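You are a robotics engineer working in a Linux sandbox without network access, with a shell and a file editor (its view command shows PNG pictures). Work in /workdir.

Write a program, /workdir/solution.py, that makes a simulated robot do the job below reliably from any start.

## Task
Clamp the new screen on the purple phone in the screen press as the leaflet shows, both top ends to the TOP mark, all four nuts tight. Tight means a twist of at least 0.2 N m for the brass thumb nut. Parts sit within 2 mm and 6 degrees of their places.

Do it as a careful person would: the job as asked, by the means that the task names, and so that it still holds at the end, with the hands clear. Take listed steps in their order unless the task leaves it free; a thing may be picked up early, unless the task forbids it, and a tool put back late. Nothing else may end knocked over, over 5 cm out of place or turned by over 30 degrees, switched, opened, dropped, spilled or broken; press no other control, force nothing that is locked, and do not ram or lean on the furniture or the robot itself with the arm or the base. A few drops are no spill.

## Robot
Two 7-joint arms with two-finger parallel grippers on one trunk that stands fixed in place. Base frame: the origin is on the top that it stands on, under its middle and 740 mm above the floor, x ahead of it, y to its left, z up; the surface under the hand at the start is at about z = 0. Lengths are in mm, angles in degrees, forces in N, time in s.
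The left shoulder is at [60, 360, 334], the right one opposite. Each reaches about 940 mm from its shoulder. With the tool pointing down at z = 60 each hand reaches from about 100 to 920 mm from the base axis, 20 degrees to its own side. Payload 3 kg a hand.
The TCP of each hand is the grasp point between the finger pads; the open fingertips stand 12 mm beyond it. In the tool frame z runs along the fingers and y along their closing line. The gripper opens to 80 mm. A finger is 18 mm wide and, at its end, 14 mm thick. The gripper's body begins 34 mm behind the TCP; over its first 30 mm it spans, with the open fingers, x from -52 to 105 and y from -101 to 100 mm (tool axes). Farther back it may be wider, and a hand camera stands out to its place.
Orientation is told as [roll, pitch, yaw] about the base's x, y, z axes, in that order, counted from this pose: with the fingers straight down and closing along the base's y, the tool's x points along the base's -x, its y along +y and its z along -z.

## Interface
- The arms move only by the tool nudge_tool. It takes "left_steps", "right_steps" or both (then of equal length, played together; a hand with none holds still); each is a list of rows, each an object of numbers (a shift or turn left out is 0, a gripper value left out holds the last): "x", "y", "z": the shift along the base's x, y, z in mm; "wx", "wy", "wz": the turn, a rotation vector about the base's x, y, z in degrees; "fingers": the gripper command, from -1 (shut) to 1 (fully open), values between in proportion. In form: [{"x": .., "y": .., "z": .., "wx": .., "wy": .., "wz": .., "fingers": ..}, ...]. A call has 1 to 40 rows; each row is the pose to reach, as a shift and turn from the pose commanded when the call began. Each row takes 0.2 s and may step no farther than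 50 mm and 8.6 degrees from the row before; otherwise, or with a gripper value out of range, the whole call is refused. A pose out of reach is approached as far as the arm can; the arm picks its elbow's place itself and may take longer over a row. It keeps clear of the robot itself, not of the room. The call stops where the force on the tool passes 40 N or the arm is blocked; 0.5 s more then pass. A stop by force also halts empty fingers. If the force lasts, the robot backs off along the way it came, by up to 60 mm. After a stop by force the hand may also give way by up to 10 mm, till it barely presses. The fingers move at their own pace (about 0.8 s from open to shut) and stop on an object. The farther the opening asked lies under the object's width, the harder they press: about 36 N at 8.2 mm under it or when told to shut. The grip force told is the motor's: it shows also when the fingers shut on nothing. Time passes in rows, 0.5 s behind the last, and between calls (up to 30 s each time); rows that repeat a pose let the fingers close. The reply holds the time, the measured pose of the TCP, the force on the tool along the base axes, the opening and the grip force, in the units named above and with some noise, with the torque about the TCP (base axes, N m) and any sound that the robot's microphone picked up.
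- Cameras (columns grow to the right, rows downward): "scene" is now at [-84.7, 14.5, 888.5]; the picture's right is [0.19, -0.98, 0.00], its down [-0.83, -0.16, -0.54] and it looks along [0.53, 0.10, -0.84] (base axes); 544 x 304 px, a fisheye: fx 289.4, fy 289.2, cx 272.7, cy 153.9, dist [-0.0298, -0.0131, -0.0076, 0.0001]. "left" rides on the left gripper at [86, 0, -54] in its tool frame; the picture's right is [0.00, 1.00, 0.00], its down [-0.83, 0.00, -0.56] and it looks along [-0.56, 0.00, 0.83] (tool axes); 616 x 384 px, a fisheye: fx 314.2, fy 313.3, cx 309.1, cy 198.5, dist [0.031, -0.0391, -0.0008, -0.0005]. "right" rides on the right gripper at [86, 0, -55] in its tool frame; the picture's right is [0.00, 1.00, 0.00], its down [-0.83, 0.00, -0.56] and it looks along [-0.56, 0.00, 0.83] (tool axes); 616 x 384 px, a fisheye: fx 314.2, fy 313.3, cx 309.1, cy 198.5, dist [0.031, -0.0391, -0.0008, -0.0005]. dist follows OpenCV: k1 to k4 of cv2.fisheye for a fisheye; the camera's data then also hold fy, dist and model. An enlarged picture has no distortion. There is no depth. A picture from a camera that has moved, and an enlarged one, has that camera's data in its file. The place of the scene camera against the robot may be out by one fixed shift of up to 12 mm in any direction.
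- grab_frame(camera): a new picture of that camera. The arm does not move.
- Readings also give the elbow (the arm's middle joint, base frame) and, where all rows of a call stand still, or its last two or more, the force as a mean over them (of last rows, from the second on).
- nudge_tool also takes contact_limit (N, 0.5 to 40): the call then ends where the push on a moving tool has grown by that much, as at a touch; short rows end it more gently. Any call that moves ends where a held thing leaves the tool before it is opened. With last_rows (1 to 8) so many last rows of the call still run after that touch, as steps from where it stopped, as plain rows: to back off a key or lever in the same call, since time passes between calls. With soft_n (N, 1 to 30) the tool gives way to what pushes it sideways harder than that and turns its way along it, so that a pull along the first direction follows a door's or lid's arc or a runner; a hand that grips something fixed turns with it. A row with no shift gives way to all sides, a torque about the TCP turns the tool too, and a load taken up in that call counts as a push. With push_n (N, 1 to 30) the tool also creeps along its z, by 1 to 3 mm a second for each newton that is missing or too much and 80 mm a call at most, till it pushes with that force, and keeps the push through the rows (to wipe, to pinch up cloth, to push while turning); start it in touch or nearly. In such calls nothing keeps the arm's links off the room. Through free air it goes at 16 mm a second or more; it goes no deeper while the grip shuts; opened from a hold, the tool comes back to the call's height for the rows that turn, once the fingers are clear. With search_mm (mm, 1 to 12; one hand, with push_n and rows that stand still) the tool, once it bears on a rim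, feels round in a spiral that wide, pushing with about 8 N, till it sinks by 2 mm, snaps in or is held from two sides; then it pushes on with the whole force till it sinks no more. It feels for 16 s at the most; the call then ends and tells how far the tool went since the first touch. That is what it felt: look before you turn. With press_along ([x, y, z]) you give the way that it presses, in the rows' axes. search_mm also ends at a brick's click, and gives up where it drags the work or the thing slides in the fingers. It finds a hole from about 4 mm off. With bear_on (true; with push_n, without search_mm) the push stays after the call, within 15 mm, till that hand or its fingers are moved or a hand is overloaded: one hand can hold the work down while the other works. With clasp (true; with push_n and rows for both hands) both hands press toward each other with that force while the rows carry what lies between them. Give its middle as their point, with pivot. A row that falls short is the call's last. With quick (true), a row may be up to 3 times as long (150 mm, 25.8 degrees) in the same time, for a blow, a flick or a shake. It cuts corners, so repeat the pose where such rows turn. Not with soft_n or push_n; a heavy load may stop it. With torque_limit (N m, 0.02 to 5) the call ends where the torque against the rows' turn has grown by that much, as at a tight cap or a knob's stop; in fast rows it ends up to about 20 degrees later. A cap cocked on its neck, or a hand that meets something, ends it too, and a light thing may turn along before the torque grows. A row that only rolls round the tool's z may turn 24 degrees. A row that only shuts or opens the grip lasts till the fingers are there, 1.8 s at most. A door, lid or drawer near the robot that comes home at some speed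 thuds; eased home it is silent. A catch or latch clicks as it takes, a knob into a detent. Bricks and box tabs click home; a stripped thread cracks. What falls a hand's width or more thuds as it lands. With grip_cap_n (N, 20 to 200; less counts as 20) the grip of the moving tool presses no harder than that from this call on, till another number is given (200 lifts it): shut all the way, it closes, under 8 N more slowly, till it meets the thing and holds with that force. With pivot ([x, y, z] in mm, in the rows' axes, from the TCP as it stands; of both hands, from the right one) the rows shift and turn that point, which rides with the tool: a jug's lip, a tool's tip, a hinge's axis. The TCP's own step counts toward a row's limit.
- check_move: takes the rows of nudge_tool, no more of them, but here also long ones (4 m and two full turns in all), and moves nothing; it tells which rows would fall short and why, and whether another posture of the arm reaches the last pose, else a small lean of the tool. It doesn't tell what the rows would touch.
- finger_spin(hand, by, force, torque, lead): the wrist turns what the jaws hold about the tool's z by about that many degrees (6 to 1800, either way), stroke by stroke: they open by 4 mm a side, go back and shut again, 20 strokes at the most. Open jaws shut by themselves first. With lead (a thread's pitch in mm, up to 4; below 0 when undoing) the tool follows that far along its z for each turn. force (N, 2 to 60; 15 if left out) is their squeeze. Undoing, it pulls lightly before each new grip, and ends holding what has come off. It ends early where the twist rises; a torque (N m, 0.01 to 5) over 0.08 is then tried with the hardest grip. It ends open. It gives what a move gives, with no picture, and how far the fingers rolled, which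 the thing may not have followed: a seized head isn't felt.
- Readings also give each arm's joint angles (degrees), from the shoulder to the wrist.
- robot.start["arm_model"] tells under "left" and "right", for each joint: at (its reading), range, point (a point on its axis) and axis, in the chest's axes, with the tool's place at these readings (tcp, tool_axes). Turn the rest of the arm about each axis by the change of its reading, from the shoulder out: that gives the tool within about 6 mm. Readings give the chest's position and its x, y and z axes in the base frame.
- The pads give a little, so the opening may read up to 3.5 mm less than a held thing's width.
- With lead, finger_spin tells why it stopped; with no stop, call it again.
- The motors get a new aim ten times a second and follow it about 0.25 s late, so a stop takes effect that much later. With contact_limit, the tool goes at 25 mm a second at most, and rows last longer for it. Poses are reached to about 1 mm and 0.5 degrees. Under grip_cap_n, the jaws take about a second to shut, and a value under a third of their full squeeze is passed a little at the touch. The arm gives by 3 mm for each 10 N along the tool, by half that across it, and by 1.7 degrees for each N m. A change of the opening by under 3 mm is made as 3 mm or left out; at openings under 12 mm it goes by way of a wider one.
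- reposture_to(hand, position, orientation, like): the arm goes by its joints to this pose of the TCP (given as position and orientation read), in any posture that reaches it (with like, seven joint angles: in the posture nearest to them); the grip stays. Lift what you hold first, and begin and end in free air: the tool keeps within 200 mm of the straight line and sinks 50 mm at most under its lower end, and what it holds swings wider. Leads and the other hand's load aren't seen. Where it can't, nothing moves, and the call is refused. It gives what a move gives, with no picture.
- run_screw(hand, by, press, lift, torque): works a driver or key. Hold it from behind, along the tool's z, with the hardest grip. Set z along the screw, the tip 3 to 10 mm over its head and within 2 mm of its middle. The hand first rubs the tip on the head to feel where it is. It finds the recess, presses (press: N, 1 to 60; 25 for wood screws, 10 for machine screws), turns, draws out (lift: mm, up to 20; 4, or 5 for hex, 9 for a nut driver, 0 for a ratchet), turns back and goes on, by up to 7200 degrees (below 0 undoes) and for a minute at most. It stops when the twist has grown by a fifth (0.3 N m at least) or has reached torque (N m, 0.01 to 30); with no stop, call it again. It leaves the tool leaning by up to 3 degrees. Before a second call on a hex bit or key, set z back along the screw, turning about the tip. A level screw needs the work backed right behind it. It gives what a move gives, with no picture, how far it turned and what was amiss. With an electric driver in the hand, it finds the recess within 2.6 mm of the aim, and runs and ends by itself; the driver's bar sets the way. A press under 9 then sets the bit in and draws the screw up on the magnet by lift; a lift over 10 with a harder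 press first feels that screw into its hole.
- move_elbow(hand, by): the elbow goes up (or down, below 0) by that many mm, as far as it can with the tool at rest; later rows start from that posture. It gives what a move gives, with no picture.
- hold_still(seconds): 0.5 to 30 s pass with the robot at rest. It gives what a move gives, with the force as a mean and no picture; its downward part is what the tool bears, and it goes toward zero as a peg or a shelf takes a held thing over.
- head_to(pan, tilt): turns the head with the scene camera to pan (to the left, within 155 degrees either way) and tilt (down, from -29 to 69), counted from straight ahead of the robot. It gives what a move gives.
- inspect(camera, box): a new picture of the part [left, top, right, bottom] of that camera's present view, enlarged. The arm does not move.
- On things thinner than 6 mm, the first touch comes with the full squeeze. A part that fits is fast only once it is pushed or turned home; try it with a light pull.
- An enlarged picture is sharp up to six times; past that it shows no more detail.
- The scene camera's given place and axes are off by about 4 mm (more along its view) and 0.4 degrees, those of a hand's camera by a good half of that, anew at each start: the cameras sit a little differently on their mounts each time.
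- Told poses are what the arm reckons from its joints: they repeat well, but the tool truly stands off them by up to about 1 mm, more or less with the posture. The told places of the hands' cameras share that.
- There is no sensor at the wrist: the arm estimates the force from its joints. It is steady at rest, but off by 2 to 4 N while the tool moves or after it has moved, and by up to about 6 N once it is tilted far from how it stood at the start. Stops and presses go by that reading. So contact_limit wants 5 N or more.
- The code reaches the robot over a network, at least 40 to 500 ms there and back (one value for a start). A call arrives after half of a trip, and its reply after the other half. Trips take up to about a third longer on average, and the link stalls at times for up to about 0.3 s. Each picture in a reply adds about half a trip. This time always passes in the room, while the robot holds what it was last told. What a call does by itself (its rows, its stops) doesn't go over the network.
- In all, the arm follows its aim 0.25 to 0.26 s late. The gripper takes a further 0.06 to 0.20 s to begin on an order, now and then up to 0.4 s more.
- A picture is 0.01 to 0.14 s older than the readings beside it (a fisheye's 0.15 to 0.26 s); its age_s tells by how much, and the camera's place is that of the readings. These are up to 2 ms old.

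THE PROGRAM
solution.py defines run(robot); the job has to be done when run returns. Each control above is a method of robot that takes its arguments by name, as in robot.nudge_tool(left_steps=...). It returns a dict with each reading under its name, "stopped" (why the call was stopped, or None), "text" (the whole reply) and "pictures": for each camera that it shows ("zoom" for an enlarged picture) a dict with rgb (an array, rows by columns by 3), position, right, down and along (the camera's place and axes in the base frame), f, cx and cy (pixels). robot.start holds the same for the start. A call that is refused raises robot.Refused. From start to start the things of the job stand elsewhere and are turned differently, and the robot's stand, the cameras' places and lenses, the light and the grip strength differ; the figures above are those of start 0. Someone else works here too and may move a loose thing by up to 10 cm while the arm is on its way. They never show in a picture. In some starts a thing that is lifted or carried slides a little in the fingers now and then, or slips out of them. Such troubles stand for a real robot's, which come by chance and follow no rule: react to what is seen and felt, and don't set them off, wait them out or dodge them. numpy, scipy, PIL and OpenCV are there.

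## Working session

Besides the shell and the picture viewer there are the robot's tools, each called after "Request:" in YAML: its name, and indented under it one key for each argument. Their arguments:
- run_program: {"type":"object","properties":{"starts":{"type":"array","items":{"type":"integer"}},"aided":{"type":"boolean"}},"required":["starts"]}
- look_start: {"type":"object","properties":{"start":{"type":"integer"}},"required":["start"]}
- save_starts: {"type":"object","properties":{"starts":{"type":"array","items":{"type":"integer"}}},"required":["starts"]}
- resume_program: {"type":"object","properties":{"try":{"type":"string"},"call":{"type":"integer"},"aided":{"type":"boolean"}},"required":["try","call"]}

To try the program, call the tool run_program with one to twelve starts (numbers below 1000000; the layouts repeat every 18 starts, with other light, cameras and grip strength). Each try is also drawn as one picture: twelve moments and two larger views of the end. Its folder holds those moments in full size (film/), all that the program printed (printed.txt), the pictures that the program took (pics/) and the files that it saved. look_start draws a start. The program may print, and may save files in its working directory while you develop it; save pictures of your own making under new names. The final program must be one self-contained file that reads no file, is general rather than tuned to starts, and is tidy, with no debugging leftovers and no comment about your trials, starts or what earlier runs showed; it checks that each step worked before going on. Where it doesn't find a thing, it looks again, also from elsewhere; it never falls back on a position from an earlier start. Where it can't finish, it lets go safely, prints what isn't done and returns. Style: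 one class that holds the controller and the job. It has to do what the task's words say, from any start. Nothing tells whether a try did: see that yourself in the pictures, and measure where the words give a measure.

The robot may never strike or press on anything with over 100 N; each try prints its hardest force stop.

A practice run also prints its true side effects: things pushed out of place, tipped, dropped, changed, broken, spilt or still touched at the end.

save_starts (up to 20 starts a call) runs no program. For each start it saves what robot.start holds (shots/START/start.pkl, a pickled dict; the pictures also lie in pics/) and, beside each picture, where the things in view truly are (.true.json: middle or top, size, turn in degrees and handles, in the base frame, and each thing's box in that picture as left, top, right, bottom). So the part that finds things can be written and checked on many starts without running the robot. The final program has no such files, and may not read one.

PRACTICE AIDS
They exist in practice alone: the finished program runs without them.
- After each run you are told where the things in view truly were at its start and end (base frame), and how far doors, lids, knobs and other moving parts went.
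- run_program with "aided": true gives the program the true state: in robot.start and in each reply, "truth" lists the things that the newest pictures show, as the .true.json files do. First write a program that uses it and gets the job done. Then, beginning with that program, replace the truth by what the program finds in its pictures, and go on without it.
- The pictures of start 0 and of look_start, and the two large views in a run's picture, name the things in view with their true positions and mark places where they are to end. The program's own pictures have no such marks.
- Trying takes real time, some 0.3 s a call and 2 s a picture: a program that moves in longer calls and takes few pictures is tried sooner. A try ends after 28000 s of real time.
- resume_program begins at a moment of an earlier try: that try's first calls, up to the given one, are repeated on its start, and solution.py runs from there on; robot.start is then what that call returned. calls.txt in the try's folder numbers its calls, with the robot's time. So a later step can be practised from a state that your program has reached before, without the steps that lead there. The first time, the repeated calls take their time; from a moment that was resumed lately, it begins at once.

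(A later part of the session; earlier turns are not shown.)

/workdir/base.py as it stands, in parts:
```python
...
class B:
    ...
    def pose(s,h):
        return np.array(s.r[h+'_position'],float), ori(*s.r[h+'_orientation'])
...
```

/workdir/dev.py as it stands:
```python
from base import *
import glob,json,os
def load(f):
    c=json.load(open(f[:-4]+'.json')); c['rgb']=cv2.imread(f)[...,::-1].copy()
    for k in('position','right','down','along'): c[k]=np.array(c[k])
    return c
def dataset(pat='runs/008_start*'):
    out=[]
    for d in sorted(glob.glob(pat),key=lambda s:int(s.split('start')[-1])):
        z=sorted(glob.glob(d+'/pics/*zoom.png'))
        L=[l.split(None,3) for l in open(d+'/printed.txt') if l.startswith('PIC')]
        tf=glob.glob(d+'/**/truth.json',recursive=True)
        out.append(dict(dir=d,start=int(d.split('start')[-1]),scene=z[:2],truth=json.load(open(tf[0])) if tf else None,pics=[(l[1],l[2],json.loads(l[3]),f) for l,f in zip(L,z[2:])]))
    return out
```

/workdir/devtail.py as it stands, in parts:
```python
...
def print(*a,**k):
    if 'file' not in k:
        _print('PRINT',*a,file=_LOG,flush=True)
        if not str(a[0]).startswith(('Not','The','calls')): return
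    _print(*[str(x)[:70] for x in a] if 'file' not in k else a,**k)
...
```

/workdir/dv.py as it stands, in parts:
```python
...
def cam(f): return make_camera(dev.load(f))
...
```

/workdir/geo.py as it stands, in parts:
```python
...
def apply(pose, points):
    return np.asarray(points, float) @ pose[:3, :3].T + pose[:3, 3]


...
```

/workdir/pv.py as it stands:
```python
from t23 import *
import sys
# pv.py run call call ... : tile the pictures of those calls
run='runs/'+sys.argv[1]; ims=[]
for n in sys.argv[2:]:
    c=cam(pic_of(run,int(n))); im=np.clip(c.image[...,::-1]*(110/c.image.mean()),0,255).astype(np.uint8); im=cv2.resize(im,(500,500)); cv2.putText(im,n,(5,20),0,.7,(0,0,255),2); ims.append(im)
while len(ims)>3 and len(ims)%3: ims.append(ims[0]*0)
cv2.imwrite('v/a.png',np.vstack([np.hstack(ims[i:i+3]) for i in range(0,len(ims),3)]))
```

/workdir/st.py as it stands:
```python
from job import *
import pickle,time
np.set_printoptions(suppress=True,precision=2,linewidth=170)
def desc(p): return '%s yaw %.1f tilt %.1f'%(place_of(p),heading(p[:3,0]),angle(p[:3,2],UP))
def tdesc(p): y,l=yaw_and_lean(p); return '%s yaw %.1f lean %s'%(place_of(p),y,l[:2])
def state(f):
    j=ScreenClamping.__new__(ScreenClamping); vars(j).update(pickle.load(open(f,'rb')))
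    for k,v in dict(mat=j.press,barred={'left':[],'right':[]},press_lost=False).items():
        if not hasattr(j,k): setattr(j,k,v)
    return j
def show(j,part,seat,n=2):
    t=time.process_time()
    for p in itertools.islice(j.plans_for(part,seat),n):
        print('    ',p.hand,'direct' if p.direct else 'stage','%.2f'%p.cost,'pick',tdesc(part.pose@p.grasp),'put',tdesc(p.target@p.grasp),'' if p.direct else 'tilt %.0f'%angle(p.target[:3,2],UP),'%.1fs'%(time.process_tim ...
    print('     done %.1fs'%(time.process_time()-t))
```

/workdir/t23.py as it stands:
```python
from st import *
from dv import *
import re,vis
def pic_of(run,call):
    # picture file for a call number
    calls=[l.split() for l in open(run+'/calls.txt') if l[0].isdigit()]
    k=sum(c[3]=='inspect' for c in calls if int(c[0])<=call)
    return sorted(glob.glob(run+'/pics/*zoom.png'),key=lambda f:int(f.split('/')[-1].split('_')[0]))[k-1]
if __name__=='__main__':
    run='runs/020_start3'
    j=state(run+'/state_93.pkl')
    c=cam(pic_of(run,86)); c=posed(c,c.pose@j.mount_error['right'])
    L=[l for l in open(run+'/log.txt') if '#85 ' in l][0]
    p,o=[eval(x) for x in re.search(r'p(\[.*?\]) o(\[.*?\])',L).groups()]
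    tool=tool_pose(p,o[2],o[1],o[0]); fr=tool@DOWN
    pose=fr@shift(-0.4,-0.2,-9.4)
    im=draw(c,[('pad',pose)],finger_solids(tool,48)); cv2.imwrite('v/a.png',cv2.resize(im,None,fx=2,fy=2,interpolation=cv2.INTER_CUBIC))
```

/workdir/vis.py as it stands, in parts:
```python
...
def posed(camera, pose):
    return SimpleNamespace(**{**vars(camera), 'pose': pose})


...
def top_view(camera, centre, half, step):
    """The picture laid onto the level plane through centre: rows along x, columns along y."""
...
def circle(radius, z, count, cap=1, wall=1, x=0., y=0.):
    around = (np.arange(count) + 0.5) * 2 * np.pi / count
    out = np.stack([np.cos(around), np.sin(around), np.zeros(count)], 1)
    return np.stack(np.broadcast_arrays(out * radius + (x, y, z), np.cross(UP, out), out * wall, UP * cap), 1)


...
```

View /workdir/start0/pics/000_scene.png

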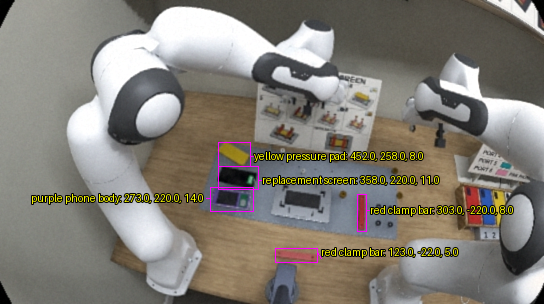

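```bash
cd /workdir && sed -n 120,200p runs/020_start16/log.txt | cut -c1-220; cat dv.py
```

```text
   #67 t96 nudge_tool r  p[313.2, 35.1, 94.1] o[0.2, 0.0, 89.6] F[-0.2, -1.0, -0.8] w71.0 g0 el[187, -259, 617] q7=-18 q4=142
   #69 t98 nudge_tool r  p[312.5, 34.7, 140.7] o[0.2, 0.0, 89.6] F[-0.8, -1.6, 0.9] w80.0 g0 el[148, -277, 638] q7=-26 q4=143
   #70 inspect {'camera': 'right', 'box': [125, 0, 490, 364]}
  fit sight_press press 0.81 d[ 0.04 -0.08 -0.14] r[-0.07  0.03  0.03]
PRESS d[ 0.04 -0.08 -0.14] r[-0.07  0.03  0.03]
  fit <genexpr> screen 0.89 d[ 0.29  0.16 -0.84] r[ 0.18  0.15 -0.25]
SEAT screen d[-0.16  0.29 -0.83] r[-0.15  0.18 -0.25]
===== install ['pad', array([0., 0.])] call 70
   #72 t100 nudge_tool r  p[443.3, 269.2, 127.7] o[-0.1, -0.2, 90.0] F[-1.1, 0.4, -0.8] w80.0 g0 el[261, -147, 478] q7=-19 q4=78
   #73 inspect {'camera': 'right', 'box': [163, 8, 456, 301]}
STOCK 0.6s 
     pad [442.78 269.62   8.  ] yaw 92.8 tilt 0.0 1.08 TRUE [443.0, 270.0, 8.0] yaw -87.0 tilt 0
PLAN True pad direct right cost 1.07 pick [442.78 269.62  17.3 ] yaw 92.8 lean [0. 0.] put [312.66  35.13  40.8 ] yaw 89.7 lean [ 0. -0.]
   #77 t103 nudge_tool r  p[443.3, 269.6, 49.9] o[0.0, 0.1, 92.7] F[-1.9, 0.3, 1.9] w56.9 g0 el[270, -132, 436] q7=-21 q4=75
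   #78 inspect {'camera': 'right', 'box': [117, 0, 501, 384]}
  fit sight_again pad 0.90 d[ 0.03  0.42 -0.31] r[-0.09 -0.04 -0.01]
  fit sight_again pad 0.92 d[0.03 0.21 0.  ] r[ 0.01  0.   -0.01]
   #79 t107 nudge_tool r {'contact_limit': 8} p[442.6, 270.0, 17.4] o[0.0, 0.1, 92.7] F[0.5, -1.5, 1.8] w56.9 g0 el[272, -125, 415] q7=-21 q4=73
FELT d[-0.21  0.12  0.1 ] r[-0.1  -0.   -0.07]
   #80 t109 nudge_tool r {'grip_cap_n': 22} p[442.7, 270.0, 17.5] o[0.0, 0.1, 92.7] F[0.8, -1.4, 1.5] w47.9 g23 el[272, -125, 415] q7=-21 q4=73
   #81 t110 nudge_tool r  p[442.6, 270.1, 59.6] o[-0.1, -0.1, 92.7] F[-0.6, -0.9, 0.0] w21.4 g0 el[269, -133, 442] q7=-21 q4=76 STOP stopped in row 6 (right hand): the held thing left the tool; the commanded pose is now 
PRINT a move was stopped in row 6 (right hand): the held thing left the tool; the commanded pose is now the measured one
===== recover call 81
   #82 t112 nudge_tool r  p[442.8, 270.0, 59.6] o[-0.1, 0.0, 92.7] F[-0.5, -0.8, 0.4] w28.3 g0 el[269, -133, 442] q7=-21 q4=76
   #84 t114 nudge_tool r  p[442.7, 269.7, 124.9] o[-0.1, -0.1, 92.7] F[0.2, -0.7, -1.3] w28.3 g0 el[261, -145, 476] q7=-22 q4=77
   #86 t116 nudge_tool r  p[442.3, 270.2, 157.6] o[0.0, 0.1, 90.1] F[-2.1, -0.3, -1.7] w79.6 g0 el[255, -150, 490] q7=-20 q4=77
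   #87 inspect {'camera': 'right', 'box': [116, 0, 500, 384]}
STOCK 1.3s 
     pad [442.08 270.03   8.  ] yaw 91.5 tilt 0.0 0.97 TRUE [442.0, 270.0, 8.0] yaw -88.0 tilt 0 
     sleeve [423.35 171.96  14.  ] yaw 43.7 tilt 0.0 0.98 TRUE [424.0, 172.0, 14.0] yaw 174.0 tilt 0
   #89 t119 nudge_tool r  p[442.1, 269.8, 127.9] o[-0.1, 0.1, 90.1] F[0.5, -1.6, 0.8] w79.6 g0 el[259, -145, 478] q7=-20 q4=78
   #90 inspect {'camera': 'right', 'box': [163, 10, 454, 301]}
STOCK 0.6s 
     pad [442.08 270.22   8.  ] yaw 91.5 tilt 0.0 1.08 TRUE [442.0, 270.0, 8.0] yaw -88.0 tilt 0
PLAN True pad direct right cost 1.07 pick [442.08 270.22  17.3 ] yaw 91.5 lean [0. 0.] put [312.66  35.13  40.8 ] yaw 89.7 lean [ 0. -0.]
   #94 t121 nudge_tool r  p[442.1, 270.5, 49.1] o[0.0, 0.1, 91.6] F[-0.6, -1.3, 0.2] w56.7 g0 el[268, -130, 436] q7=-20 q4=75
   #95 inspect {'camera': 'right', 'box': [116, 0, 500, 384]}
  fit sight_again pad 0.49 d[ 0.    0.28 -0.56] r[-0.04 -0.14 -0.  ]
  fit sight_again pad 0.01 d[-0.01  0.4   0.03] r[ 0. -0.  0.]
PRINT the pad has moved
===== recover call 95
   #97 t124 nudge_tool r  p[441.9, 269.8, 125.1] o[0.0, 0.1, 91.6] F[-0.2, -0.8, -0.5] w56.7 g0 el[259, -144, 477] q7=-21 q4=77
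   #99 t126 nudge_tool r  p[442.0, 270.1, 128.3] o[0.0, 0.1, 89.9] F[0.7, 1.3, -0.4] w79.6 g0 el[258, -144, 479] q7=-20 q4=77
   #100 inspect {'camera': 'right', 'box': [163, 10, 454, 301]}
STOCK 1.2s 
     pad [412.71 264.03   8.  ] yaw 89.6 tilt 0.0 1.07 TRUE [413.0, 264.0, 8.0] yaw -90.0 tilt 0
   #102 t129 nudge_tool r  p[442.4, 270.0, 198.5] o[0.0, 0.1, 89.9] F[-0.4, 1.4, 0.0] w79.6 g0 el[248, -155, 505] q7=-21 q4=76
   #103 inspect {'camera': 'right', 'box': [127, 0, 491, 363]}
STOCK 1.0s 
     pad [412.78 264.29   8.  ] yaw 89.5 tilt 0.0 1.02 TRUE [413.0, 264.0, 8.0] yaw -90.0 tilt 0 
     sleeve [423.33 172.17  14.  ] yaw 39.3 tilt 0.0 0.95 TRUE [424.0, 172.0, 14.0] yaw 174.0 tilt 0
PRINT the pad is not where it was
===== recover call 103
   #105 t131 nudge_tool r  p[442.3, 270.0, 203.1] o[0.0, 0.1, 89.9] F[-1.0, -0.2, 1.1] w79.6 g0 el[247, -156, 507] q7=-21 q4=76
   #107 t135 nudge_tool r  p[412.6, 264.3, 127.6] o[0.2, -0.2, 15.0] F[0.8, 0.3, 0.9] w79.6 g0 el[223, -135, 506] q7=52 q4=85
   #108 inspect {'camera': 'right', 'box': [161, 9, 454, 301]}
STOCK 0.5s 
     pad [412.78 263.89   8.  ] yaw 89.8 tilt 0.0 0.98 TRUE [413.0, 264.0, 8.0] yaw -90.0 tilt 0 
     sleeve [423.98 171.79  14.  ] yaw -28.0 tilt 0.0 1.02 TRUE [424.0, 172.0, 14.0] yaw 174.0 tilt 0
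PRINT there is no way to take the pad
===== recover call 108
   #110 t138 nudge_tool r  p[412.6, 264.2, 132.8] o[0.1, -0.2, 15.0] F[0.4, -1.1, 0.1] w79.6 g0 el[222, -136, 508] q7=52 q4=85
   #112 t140 nudge_tool r  p[412.8, 264.3, 127.9] o[-0.3, -0.1, 15.0] F[0.6, -1.6, 0.4] w79.6 g0 el[223, -134, 505] q7=52 q4=85
   #113 inspect {'camera': 'right', 'box': [163, 8, 455, 301]}
STOCK 0.6s 
     pad [412.48 263.88   8.  ] yaw 89.8 tilt 0.0 0.99 TRUE [413.0, 264.0, 8.0] yaw -90.0 tilt 0 
     sleeve [423.62 171.86  14.  ] yaw -31.4 tilt 0.0 1.01 TRUE [424.0, 172.0, 14.0] yaw 174.0 tilt 0
PRINT there is no way to take the pad
===== recover call 113
   #115 t143 nudge_tool r  p[412.8, 264.5, 133.1] o[-0.3, -0.1, 15.0] F[-1.1, -1.9, 0.3] w79.6 g0 el[222, -135, 507] q7=52 q4=85
   #117 t146 nudge_tool r  p[412.4, 264.1, 127.8] o[0.1, 0.2, 15.0] F[-1.5, -0.5, 0.2] w79.6 g0 el[223, -135, 505] q7=52 q4=85
   #118 inspect {'camera': 'right', 'box': [162, 10, 453, 302]}
STOCK 0.6s 
     pad [412.44 264.04   8.  ] yaw 89.8 tilt 0.0 0.99 TRUE [413.0, 264.0, 8.0] yaw -90.0 tilt 0 
     sleeve [423.59 172.02  14.  ] yaw -26.3 tilt 0.0 1.02 TRUE [424.0, 172.0, 14.0] yaw 174.0 tilt 0
PRINT there is no way to take the pad
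===== recover call 118
   #120 t149 nudge_tool r  p[412.5, 263.7, 133.2] o[0.1, 0.2, 15.0] F[-0.4, 1.4, 0.5] w79.6 g0 el[223, -136, 508] q7=52 q4=85
   #122 t151 nudge_tool r  p[412.4, 264.0, 129.0] o[0.1, 0.2, 15.0] F[-0.6, -0.2, 0.8] w79.6 g0 el[223, -135, 506] q7=52 q4=85
   #123 inspect {'camera': 'right', 'box': [163, 10, 453, 300]}
STOCK 0.5s 
from vis import *
import dev,glob,json,time
np.set_printoptions(suppress=True,precision=2,linewidth=170)
def cam(f): return make_camera(dev.load(f))
def draw(c,items,occ=()):
    im=np.clip(c.image[...,::-1]*(110/c.image.mean()),0,255).astype(np.uint8).copy()
    for kind,pose in items:
        P,T=visible_edges(kind,pose,place_of(c.pose),occ)
        for u in project(c,apply(pose,P)):
            if abs(u).max()<5000: cv2.circle(im,tuple((u*16).astype(int)),20,(0,255,0),-1,cv2.LINE_AA,4)
    return im
def desc(p): return '%s yaw %.1f tilt %.1f'%(place_of(p),heading(p[:3,0]),angle(p[:3,2],UP))
```

```bash
cd /workdir && python pv.py 020_start16 100 103 108 && python - <<'E'
from st import *
j=state('runs/020_start16/state_108.pkl')
for s in j.stands: print(desc(s[0]),s[1])
print(desc(j.press),desc(j.leaflet))
for p in j.parts: print(p.kind,desc(p.pose),p.seated)
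E
```

```text
[272.65 269.7    5.  ] yaw -90.3 tilt 0.0 [55. 25.  5.]
[358.03 269.82   5.  ] yaw -90.3 tilt 0.0 [55. 25.  5.]
[312.66  35.13  16.5 ] yaw -90.3 tilt 0.0 [532.5   25.93  -0.11] yaw 2.3 tilt 0.1
nut [ 375.06 -219.44   10.5 ] yaw -34.8 tilt 0.0 False
nut [ 477.68 -184.06   10.5 ] yaw 1.9 tilt 0.0 False
bar [ 252.61 -117.9     8.  ] yaw 177.8 tilt 0.0 False
bar [ 301.5  -170.05    8.  ] yaw 1.7 tilt 0.0 False
nut [ 369.75 -116.17   10.5 ] yaw -46.5 tilt 0.0 False
nut [ 424.22 -312.9    14.16] yaw -95.4 tilt 39.8 False
sleeve [ 409.19 -143.67   14.  ] yaw -42.1 tilt 0.0 False
sleeve [412.97 -46.49  14.  ] yaw -65.1 tilt 0.0 False
sleeve [480.25 -60.91  14.  ] yaw -11.0 tilt 0.0 False
washer [ 265.53 -274.37   11.5 ] yaw 134.9 tilt 0.0 False
washer [ 325.56 -274.67   11.5 ] yaw 139.7 tilt 0.0 False
washer [ 325.83 -229.79   11.5 ] yaw 133.3 tilt 0.0 False
washer [ 265.83 -229.45   11.5 ] yaw 150.5 tilt 0.0 False
phone [312.66  35.13  20.5 ] yaw -90.3 tilt 0.0 True
screen [312.66  35.13  25.5 ] yaw -90.3 tilt 0.0 True
pad [412.78 263.89   8.  ] yaw 89.8 tilt 0.0 False
sleeve [423.98 171.79  14.  ] yaw -28.0 tilt 0.0 False
```

View /workdir/v/a.png

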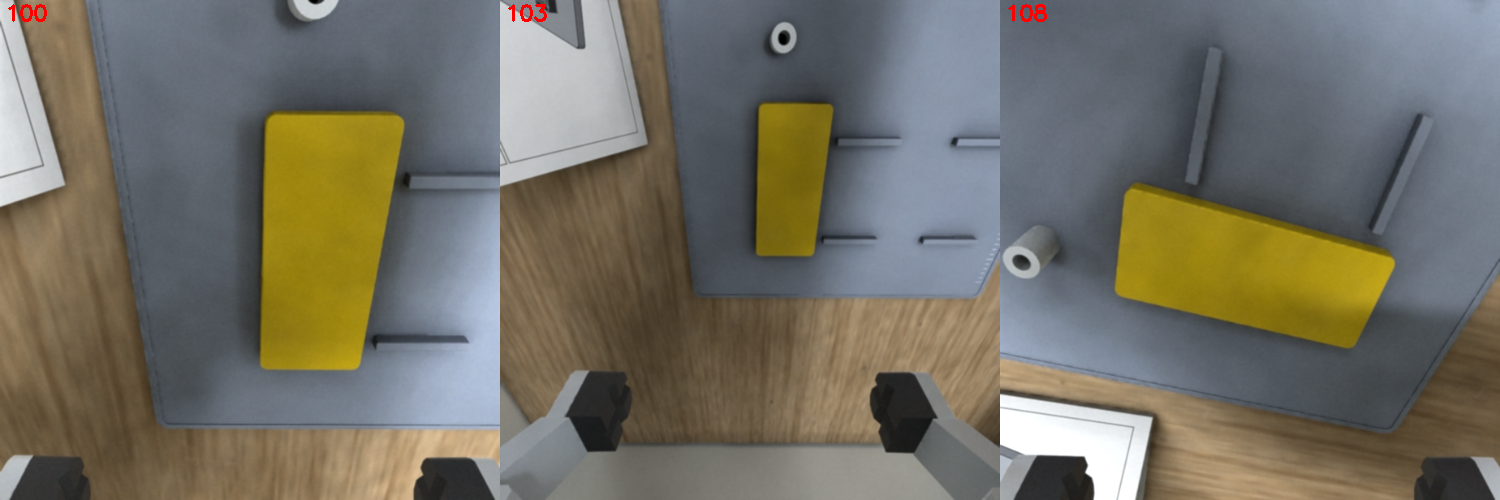

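```bash
cd /workdir && cat > t26.py <<'E'
from t23 import *
run='runs/020_start16'
j=state(run+'/state_108.pkl')
ims=[]
for n in (103,108):
    c=cam(pic_of(run,n)); c=posed(c,c.pose@j.mount_error['right'])
    im,pts,val=top_view(c,np.array([330,270,10.]),(90,70),0.25)
    im=np.clip(im[...,::-1]*(110/im.mean()),0,255).astype(np.uint8).copy()
    for s in j.stands:
        for y in (-50,-40,-30,0,30,40,50):
            for x in (-25,0,25):
                p=apply(s[0],(y,x,0)); cv2.circle(im,(int((p[1]-200)*4),int((p[0]-240)*4)),2,(0,0,255),-1)
    ims.append(im)
cv2.imwrite('v/a.png',np.hstack(ims))
E
python t26.py
```

```text
(no output)
```

View /workdir/v/a.png

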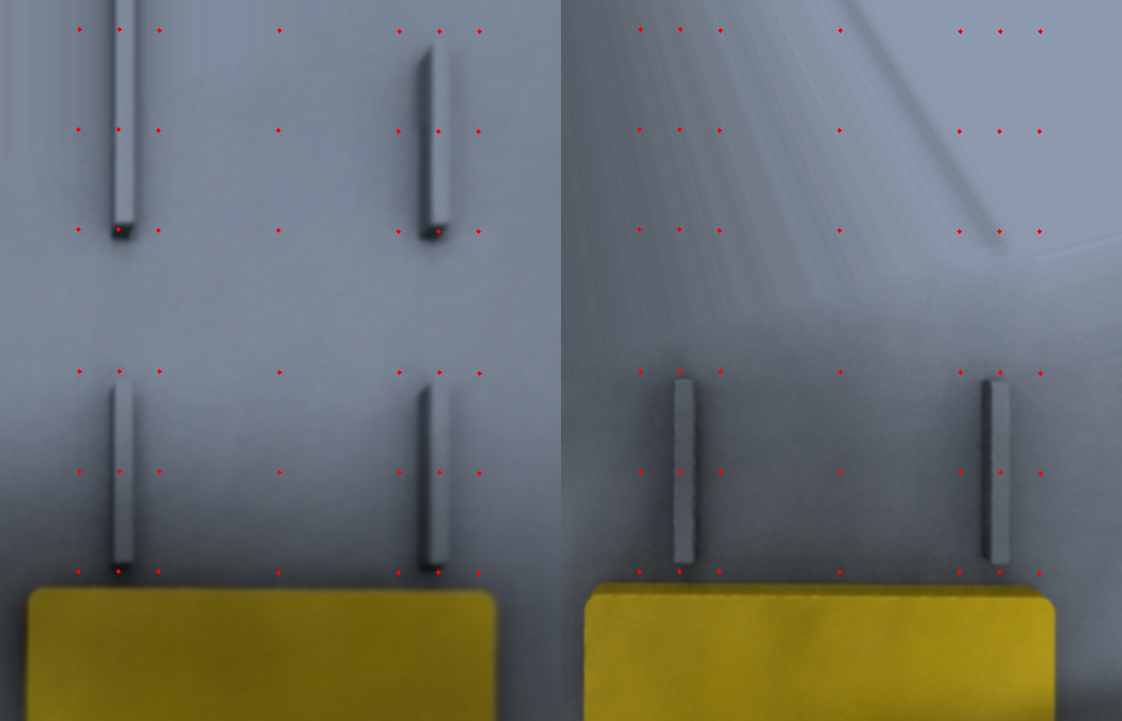

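```bash
cd /workdir && sed -n 625,800p runs/020_start9/log.txt | grep -v "inspect\|  fit " | cut -c1-190
```

```text
   #428 t908 nudge_tool l  p[457.6, 346.4, 266.1] o[-0.1, -0.3, -8.0] F[1.7, -2.0, -0.8] w80.0 g0 el[25, 233, 633] q7=-28 q4=150
   #429 t909 nudge_tool l  p[460.3, 360.3, 270.2] o[0.0, 0.2, -0.1] F[0.5, -2.0, 0.6] w80.0 g0 el[32, 232, 633] q7=-22 q4=149
   #430 t912 nudge_tool l  p[370.0, 365.0, 629.9] o[0.1, -0.1, -0.2] F[3.0, -0.6, 0.7] w80.0 g0 el[-21, 224, 620] q7=-23 q4=107
   #431 t913 move_elbow l {'hand': 'left', 'by': 250} p[370.0, 365.3, 629.7] o[0.0, 0.0, -0.1] F[2.1, -0.6, 0.9] w80.0 g0 el[-48, 291, 634] q7=-12 q4=107
      TEXT ['left hand out of reach, approached as far as the arm can: row 1']
   #432 t916 nudge_tool r  p[460.3, -360.0, 269.6] o[0.2, 0.2, 0.1] F[1.0, 1.0, 1.3] w79.8 g0 el[26, -308, 655] q7=-9 q4=150
   #434 t918 nudge_tool r  p[510.0, -409.5, 102.1] o[0.2, 0.2, 0.1] F[-0.3, 0.7, 1.1] w79.8 g0 el[195, -401, 629] q7=0 q4=146
STOCK 0.4s 
     nut [ 506.99 -408.05    7.5 ] yaw -77.0 tilt 0.0 0.97 TRUE [507.0, -408.0, 8.0] yaw 106.0 tilt 0
PLAN True nut direct right cost 0.63 pick [ 506.99 -408.05   15.3 ] yaw -2.0 lean [-0. -0.] put [ 260.9  -103.19   65.3 ] yaw -14.7 lean [-0. -0.]
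   #439 t921 nudge_tool r  p[506.6, -408.2, 48.7] o[0.2, -0.2, -2.0] F[1.0, -0.3, 0.7] w33.1 g0 el[236, -420, 603] q7=10 q4=145
   #441 t926 nudge_tool r {'contact_limit': 8} p[506.7, -408.2, 14.8] o[0.2, -0.1, -2.0] F[1.2, 1.0, 0.7] w33.1 g0 el[263, -424, 582] q7=13 q4=143
FELT d[-0.31 -0.14 -0.5 ] r[ 0.2  -0.11 -0.03]
   #442 t927 nudge_tool r {'grip_cap_n': 200} p[506.7, -408.2, 14.8] o[0.2, -0.2, -2.0] F[1.4, 0.9, 0.8] w23.5 g28 el[263, -424, 582] q7=13 q4=143
   #443 t928 nudge_tool r  p[506.6, -407.7, 57.3] o[0.2, -0.2, -2.0] F[1.0, 1.2, -1.3] w0.0 g21 el[228, -417, 608] q7=9 q4=146 STOP stopped in row 5 (right hand): the held thing left the too
PRINT a move was stopped in row 5 (right hand): the held thing left the tool; the commanded pose is now the measured one
===== recover call 443
   #444 t930 nudge_tool r  p[506.6, -407.9, 57.5] o[0.2, -0.2, -2.0] F[1.4, 0.9, -0.9] w8.1 g0 el[228, -417, 608] q7=9 q4=146
   #446 t933 nudge_tool r  p[506.4, -407.8, 124.9] o[0.2, -0.2, -2.0] F[0.5, 0.7, -0.6] w8.1 g0 el[174, -389, 639] q7=0 q4=147
   #448 t934 nudge_tool r  p[506.3, -407.6, 155.9] o[-0.3, 0.0, -0.1] F[1.0, 1.0, -1.1] w79.5 g0 el[150, -374, 648] q7=-4 q4=147
STOCK 0.4s 
     nut [ 506.68 -408.29    7.5 ] yaw -170.5 tilt 0.0 0.96 TRUE [507.0, -408.0, 8.0] yaw 111.0 tilt 0
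   #451 t937 nudge_tool r  p[506.6, -408.3, 102.8] o[-0.2, 0.0, -0.1] F[0.7, 0.4, 1.2] w79.5 g0 el[192, -400, 630] q7=2 q4=147
STOCK 0.4s 
     nut [ 506.59 -408.16    7.5 ] yaw -54.8 tilt 0.0 0.99 TRUE [507.0, -408.0, 8.0] yaw 111.0 tilt 0
PLAN True nut direct right cost 0.62 pick [ 506.59 -408.16   15.3 ] yaw -9.8 lean [-0. -0.] put [ 260.9  -103.19   65.3 ] yaw -14.7 lean [-0. -0.]
   #456 t940 nudge_tool r  p[506.2, -407.6, 50.0] o[-0.2, -0.1, -9.8] F[1.6, 0.2, 1.5] w33.1 g0 el[235, -415, 604] q7=17 q4=145
   #458 t945 nudge_tool r {'contact_limit': 8} p[507.1, -408.5, 15.5] o[-0.2, -0.1, -9.8] F[-0.1, -0.2, 0.6] w33.1 g0 el[264, -419, 583] q7=20 q4=143
FELT d[ 0.36 -0.32  0.2 ] r[-0.21 -0.06  0.03]
   #459 t946 nudge_tool r {'grip_cap_n': 200} p[507.1, -408.5, 15.5] o[-0.2, -0.1, -9.8] F[-0.1, -0.1, 0.7] w24.4 g28 el[264, -419, 583] q7=20 q4=143
   #460 t948 nudge_tool r  p[506.9, -408.3, 59.8] o[-0.2, -0.1, -9.8] F[0.6, 0.9, -1.8] w24.4 g28 el[227, -412, 610] q7=16 q4=146
   #462 t951 nudge_tool r  p[260.9, -103.4, 87.2] o[0.0, 0.1, -14.8] F[1.1, -0.8, -0.2] w24.4 g28 el[99, -295, 652] q7=63 q4=169
INHAND nut d[ 0.   -0.39  0.43] r[0.01 0.15 0.  ] now [-0.43 -0.1  -7.57] yaw -45.0 tilt 0.3
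PRESS d[-0.33  0.36 -0.17] r[-0.06  0.05  0.01]
   #465 t954 nudge_tool r  p[260.8, -102.8, 79.3] o[-0.1, 0.0, -14.8] F[0.3, -0.2, 1.6] w24.4 g28 el[119, -295, 649] q7=70 q4=169
   #466 t956 nudge_tool r {'contact_limit': 8} p[260.7, -102.6, 71.3] o[-0.1, -0.1, -14.8] F[-0.6, -0.2, 3.5] w23.5 g28 el[138, -296, 645] q7=78 q4=168 STOP stopped in row 6 (right hand): F 
FELT d[-0.33  0.17  1.52] r[ 0.2   0.07 -0.1 ]
   #467 t968 finger_spin r {'hand': 'right', 'by': 720, 'force': 15, 'torque': 0.3, 'lead': 1} p[255.9, -104.8, 77.1] o[-0.3, 0.0, 19.5] F[0.3, -0.9, 1.8] w23.5 g16 el[123, -298, 648] q7=40 
      TEXT ['stopped: the force on the tool passed its limit at 40 N (the readings are from after the stop); the commanded pose is now the measured one', 'fingers rolled: 82.0', 'strokes: 2'
   #468 t970 nudge_tool r  p[256.9, -104.7, 97.1] o[0.1, 0.0, 19.6] F[2.3, -0.5, 0.1] w0.0 g22 el[65, -291, 653] q7=18 q4=169 STOP stopped in row 4 (right hand): the held thing left the tool
PRINT a move was stopped in row 4 (right hand): the held thing left the tool; the commanded pose is now the measured one
===== recover call 468
   #470 t972 nudge_tool r  p[256.5, -104.8, 124.7] o[0.0, 0.1, 19.6] F[-0.2, -0.2, -0.1] w0.0 g22 el[13, -303, 652] q7=12 q4=169
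   #472 t973 nudge_tool r  p[260.5, -103.5, 142.7] o[0.0, 0.0, 15.0] F[0.7, -0.4, -0.6] w79.5 g0 el[-12, -310, 649] q7=15 q4=168
PRINT-ish PRESS MOVED [313. -65.] [310. -66.]
SEAT nut d[ 1.7  -3.19  5.51] r[-0.27 -1.    0.04]
   #475 t977 nudge_tool r  p[460.2, -360.0, 270.3] o[0.1, -0.1, -0.1] F[0.1, 0.3, -0.2] w79.5 g0 el[24, -317, 656] q7=-8 q4=150
   #476 t980 nudge_tool r  p[370.0, -360.3, 659.8] o[0.1, -0.1, -0.1] F[0.2, -1.2, 0.5] w79.5 g0 el[-37, -309, 642] q7=-8 q4=100
   #477 t981 move_elbow r {'hand': 'right', 'by': 250} p[370.1, -360.3, 659.8] o[0.1, -0.1, -0.1] F[-0.1, -1.1, 0.3] w79.5 g0 el[-37, -309, 642] q7=-8 q4=100
      TEXT ['right hand out of reach, approached as far as the arm can: row 1']
   #478 t983 nudge_tool l  p[439.5, 360.5, 349.6] o[0.0, 0.0, -0.2] F[3.6, -0.6, 1.5] w80.0 g0 el[-27, 291, 641] q7=-11 q4=146
   #479 t984 nudge_tool l  p[459.5, 360.0, 269.7] o[0.1, -0.1, -0.1] F[0.1, -1.1, 0.5] w80.0 g0 el[24, 308, 654] q7=-9 q4=151
   #481 t987 nudge_tool l  p[421.7, 141.3, 209.8] o[0.2, -0.1, -0.1] F[2.4, 0.4, 0.6] w80.0 g0 el[52, 296, 654] q7=20 q4=150
   #482 t989 nudge_tool l  p[378.9, -45.6, 159.7] o[-0.2, -0.1, -15.9] F[4.2, -0.2, -1.8] w80.0 g0 el[209, 305, 619] q7=53 q4=133
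   #483 t991 nudge_tool l  p[344.7, -62.2, 157.3] o[0.2, -0.1, -62.9] F[2.1, -1.6, 1.6] w80.0 g0 el[228, 314, 610] q7=17 q4=134
   #484 t993 nudge_tool l  p[311.4, -78.8, 154.9] o[-0.1, 0.1, -109.9] F[3.1, -0.1, 0.2] w80.0 g0 el[256, 322, 592] q7=-20 q4=133
   #485 t994 move_elbow l {'hand': 'left', 'by': 250} p[311.4, -78.9, 155.2] o[-0.1, 0.0, -109.7] F[2.5, -0.3, -0.5] w80.0 g0 el[173, 272, 628] q7=-38 q4=136
      TEXT ['left hand out of reach, approached as far as the arm can: row 1']
   #486 t996 nudge_tool l  p[266.6, -100.3, 153.3] o[-0.1, 0.0, -172.5] F[3.5, -0.6, 0.6] w80.0 g0 el[184, 271, 622] q7=-90 q4=136
   #487 t998 nudge_tool l  p[260.8, -103.1, 152.3] o[-0.1, -0.2, -180.0] F[3.3, 1.8, 1.9] w80.0 g0 el[188, 270, 621] q7=-96 q4=135
STOCK 0.5s
   #490 t1000 nudge_tool l  p[261.0, -103.0, 247.6] o[0.1, 0.0, -179.9] F[2.4, -2.0, -0.7] w80.0 g0 el[76, 283, 651] q7=-116 q4=133
STOCK 1.1s 
     nut [ 252.89 -106.87   56.96] yaw 25.2 tilt 19.0 0.83 TRUE [258.0, -105.0, 63.0] yaw -6.0 tilt 0
PRINT the nut is not where it was
===== recover call 491
   #493 t1003 nudge_tool l  p[261.0, -102.9, 252.7] o[0.1, 0.0, -179.9] F[2.6, 0.0, -0.2] w80.0 g0 el[69, 283, 651] q7=-118 q4=133
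   #495 t1005 nudge_tool l  p[252.5, -106.5, 152.1] o[-0.1, 0.0, -150.3] F[2.0, -1.4, 0.5] w80.0 g0 el[185, 267, 621] q7=-66 q4=136
STOCK 2.6s 
     nut [ 256.98 -105.53   63.16] yaw -114.0 tilt 0.0 0.94 TRUE [258.0, -105.0, 63.0] yaw -6.0 tilt 0
PLAN True nut direct left cost 0.01 pick [ 256.98 -105.53   70.96] yaw -159.0 lean [-0.  0.] put [ 260.9  -103.19   65.3 ] yaw -164.7 lean [-0.  0.]
   #500 t1011 nudge_tool l  p[256.6, -106.6, 91.5] o[0.1, 0.1, -159.0] F[2.3, 0.4, 1.8] w32.5 g0 el[228, 244, 589] q7=-65 q4=134
   #502 t1014 nudge_tool l {'contact_limit': 8} p[257.1, -106.1, 72.4] o[0.1, 0.1, -159.0] F[2.4, -1.9, 2.1] w32.5 g0 el[237, 235, 578] q7=-63 q4=133
FELT d[-0.21 -0.54  0.49] r[-0.06 -0.13 -0.01]
   #503 t1015 nudge_tool l {'grip_cap_n': 200} p[256.4, -104.9, 71.9] o[0.0, 0.1, -159.0] F[0.9, 0.8, 1.6] w23.5 g28 el[237, 235, 578] q7=-63 q4=133
   #504 t1017 nudge_tool l  p[257.1, -106.2, 102.7] o[0.1, 0.1, -159.0] F[2.0, -1.1, 1.7] w0.0 g22 el[221, 249, 595] q7=-67 q4=134 STOP stopped in row 6 (left hand): the held thing left the 
PRINT a move was stopped in row 6 (left hand): the held thing left the tool; the commanded pose is now the measured one
===== recover call 504
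   #505 t1018 nudge_tool l  p[257.2, -105.9, 102.6] o[0.1, 0.1, -159.0] F[2.2, -1.1, 1.6] w8.1 g0 el[221, 249, 595] q7=-67 q4=134
   #507 t1020 nudge_tool l  p[257.1, -105.6, 124.6] o[0.1, 0.1, -159.0] F[2.5, -0.8, 0.0] w8.1 g0 el[209, 259, 607] q7=-70 q4=135
   #509 t1022 nudge_tool l  p[257.7, -106.3, 205.0] o[0.0, 0.1, -165.0] F[2.3, -0.6, 0.1] w79.8 g0 el[145, 285, 640] q7=-88 q4=135
PRINT-ish PRESS MOVED [310. -66.] [305. -68.]
STOCK 2.0s
DROPPED nut [252.77 -31.33  58.85] yaw 89.9 tilt 6.2 0.8103376868954378  TRUE [253.0, -29.0, 57.0] yaw 157.0 tilt 0
   #512 t1036 nudge_tool l  p[259.5, -103.5, 142.6] o[0.0, 0.1, -165.0] F[1.6, -1.0, 2.1] w79.8 g0 el[200, 269, 615] q7=-78 q4=135
SEAT nut None
   #515 t1040 nudge_tool l  p[249.2, -366.3, 99.6] o[0.0, -20.1, -134.8] F[1.6, 0.4, 0.3] w79.8 g0 el[253, 121, 446] q7=-54 q4=83
STOCK 0.5s 
     nut [ 226.28 -390.28   10.5 ] yaw 159.5 tilt 0.0 1.02 TRUE [252.0, -105.0, 63.0] yaw 1.0 tilt 0
PLAN True nut staging left cost 6.67 pick [ 226.28 -390.28   20.21] yaw -140.5 lean [-9.53 11.58] put [432.04  85.58  20.21] yaw -150.0 lean [-7.5  12.99]
   #520 t1044 nudge_tool l  p[231.8, -384.9, 48.1] o[0.0, -14.9, -140.6] F[3.5, -1.1, 1.9] w32.5 g0 el[230, 89, 403] q7=-56 q4=72
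   #522 t1048 nudge_tool l {'contact_limit': 8} p[226.0, -390.1, 20.2] o[0.0, -14.9, -140.6] F[2.8, -0.3, 2.2] w32.5 g0 el[223, 81, 381] q7=-57 q4=69
FELT d[-0.1   0.18 -0.01] r[ 0.06 -0.08 -0.06]
   #523 t1049 nudge_tool l {'grip_cap_n': 200} p[226.1, -390.2, 20.4] o[0.0, -15.0, -140.6] F[3.0, -0.6, 2.4] w25.2 g28 el[223, 81, 381] q7=-57 q4=69
   #524 t1050 nudge_tool l  p[226.3, -389.9, 59.4] o[0.0, -14.9, -140.6] F[1.5, -0.5, -0.1] w25.2 g28 el[225, 88, 406] q7=-56 q4=72
   #526 t1055 nudge_tool l  p[432.2, 85.9, 41.5] o[0.0, -15.2, -150.1] F[0.2, -1.0, 0.7] w25.2 g28 el[298, 386, 556] q7=-101 q4=137
   #527 t1057 move_elbow l {'hand': 'left', 'by': 250} p[432.5, 85.9, 42.0] o[0.1, -15.1, -150.0] F[1.2, -1.9, -0.5] w25.2 g28 el[244, 278, 592] q7=-133 q4=138
      TEXT ['left hand out of reach, approached as far as the arm can: row 1']
   #528 t1058 nudge_tool l  p[431.8, 85.8, 34.8] o[0.1, -15.2, -150.1] F[1.8, -1.1, 1.6] w25.2 g29 el[248, 277, 587] q7=-133 q4=138
   #529 t1061 nudge_tool l {'contact_limit': 6} p[432.2, 85.8, 20.3] o[0.1, -15.2, -150.1] F[2.1, -0.6, 2.4] w25.2 g28 el[259, 273, 578] q7=-133 q4=137 STOP stopped in row 11 (left hand): F 
FELT d[0.15 0.14 0.9 ] r[-0.18  0.13 -0.01]
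   #530 t1062 nudge_tool l  p[432.2, 85.8, 20.3] o[0.1, -15.2, -150.1] F[2.2, -0.6, 2.1] w33.1 g0 el[259, 273, 578] q7=-133 q4=137
   #531 t1065 nudge_tool l  p[438.0, 89.2, 95.0] o[0.1, -15.2, -150.1] F[1.6, -0.7, 0.2] w33.1 g0 el[208, 294, 617] q7=-132 q4=139
   #533 t1067 nudge_tool l  p[432.0, 85.4, 105.2] o[0.0, 0.2, -135.2] F[2.8, -0.6, 0.0] w80.0 g0 el[179, 284, 628] q7=-96 q4=145
STOCK 0.5s 
     nut [432.52  84.94  10.5 ] yaw 25.3 tilt 0.0 0.95 TRUE [356.0, -107.0, 57.0] yaw 60.0 tilt 0
PLAN True nut direct left cost 0.31 pick [432.52  84.94  18.3 ] yaw -169.7 lean [-0.  0.] put [ 260.9  -103.19   65.3 ] yaw -164.7 lean [-0.  0.]
   #538 t1071 nudge_tool l  p[432.3, 84.5, 49.0] o[-0.3, 0.1, -169.9] F[2.6, -0.5, 1.2] w32.8 g0 el[227, 271, 600] q7=-123 q4=143
   #540 t1075 nudge_tool l {'contact_limit': 8} p[432.7, 84.5, 18.7] o[-0.3, 0.1, -169.8] F[1.6, -0.4, 2.7] w32.8 g0 el[245, 255, 582] q7=-122 q4=141
FELT d[ 0.23 -0.42  0.4 ] r[ 0.31 -0.04 -0.12]
   #541 t1076 nudge_tool l {'grip_cap_n': 200} p[432.6, 84.7, 18.7] o[0.2, 0.0, -169.8] F[1.2, -0.9, 1.6] w24.1 g28 el[246, 256, 582] q7=-123 q4=142
   #542 t1078 nudge_tool l  p[432.9, 85.0, 59.3] o[0.2, 0.0, -169.8] F[1.4, -0.4, -1.1] w24.1 g28 el[220, 275, 606] q7=-125 q4=143
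   #544 t1080 nudge_tool l  p[283.9, -77.8, 93.3] o[0.2, 0.4, -165.8] F[3.0, 0.9, 1.0] w24.1 g28 el[167, 227, 612] q7=-93 q4=139
   #545 t1082 nudge_tool l  p[260.2, -103.4, 86.8] o[0.3, 0.3, -164.7] F[3.5, 0.7, 1.9] w24.1 g28 el[167, 212, 605] q7=-87 q4=136
INHAND nut d[0.   1.28 0.67] r[-0.03 -0.2   0.  ] now [ 0.09  1.02 -7.53] yaw -164.9 tilt 0.3
PRINT the press is not where it was
===== recover call 547
   #549 t1085 nudge_tool l  p[259.9, -104.2, 125.2] o[0.3, 0.3, -164.8] F[2.1, -0.8, -3.8] w24.1 g27 el[149, 233, 621] q7=-90 q4=137
PLAN True nut staging left cost 0.24 pick [432.35  85.96  18.02] yaw -169.8 lean [-0.19 -0.24] put [431.83  86.61  18.02] yaw -165.1 lean [-0.17 -0.25]
   #552 t1088 nudge_tool l  p[431.8, 86.5, 39.6] o[0.1, 0.0, -165.4] F[2.5, -1.4, 1.6] w24.1 g28 el[236, 271, 595] q7=-117 q4=143
   #553 t1090 nudge_tool l  p[431.6, 86.4, 32.1] o[0.1, 0.0, -165.4] F[0.6, 0.7, -0.8] w24.1 g28 el[238, 265, 591] q7=-118 q4=142
   #554 t1093 nudge_tool l {'contact_limit': 6} p[432.1, 85.9, 18.7] o[0.1, 0.0, -165.4] F[1.9, 0.4, 0.8] w24.1 g28 el[247, 259, 582] q7=-118 q4=142 STOP stopped in row 11 (left hand): F cha
FELT d[ 0.27 -0.71  1.68] r[ 0.08  0.23 -0.27]
   #555 t1094 nudge_tool l  p[432.1, 85.9, 18.6] o[0.1, 0.0, -165.4] F[2.2, 0.3, 0.5] w33.1 g0 el[247, 259, 582] q7=-118 q4=142
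   #556 t1097 nudge_tool l  p[431.5, 86.5, 95.1] o[0.1, 0.0, -165.4] F[2.0, -0.8, -0.8] w33.1 g0 el[193, 290, 624] q7=-123 q4=145
   #558 t1099 nudge_tool l  p[313.0, -65.4, 216.5] o[-0.1, 0.1, 165.0] F[2.0, -0.6, -0.8] w80.0 g0 el[105, 287, 649] q7=-135 q4=137
Traceback (most recent call last):
  File "solution.py", line 1653, in run
    job(j)
    ~~~^^^
  File "solution.py", line 1646, in job
    def job(j): j.run()
```

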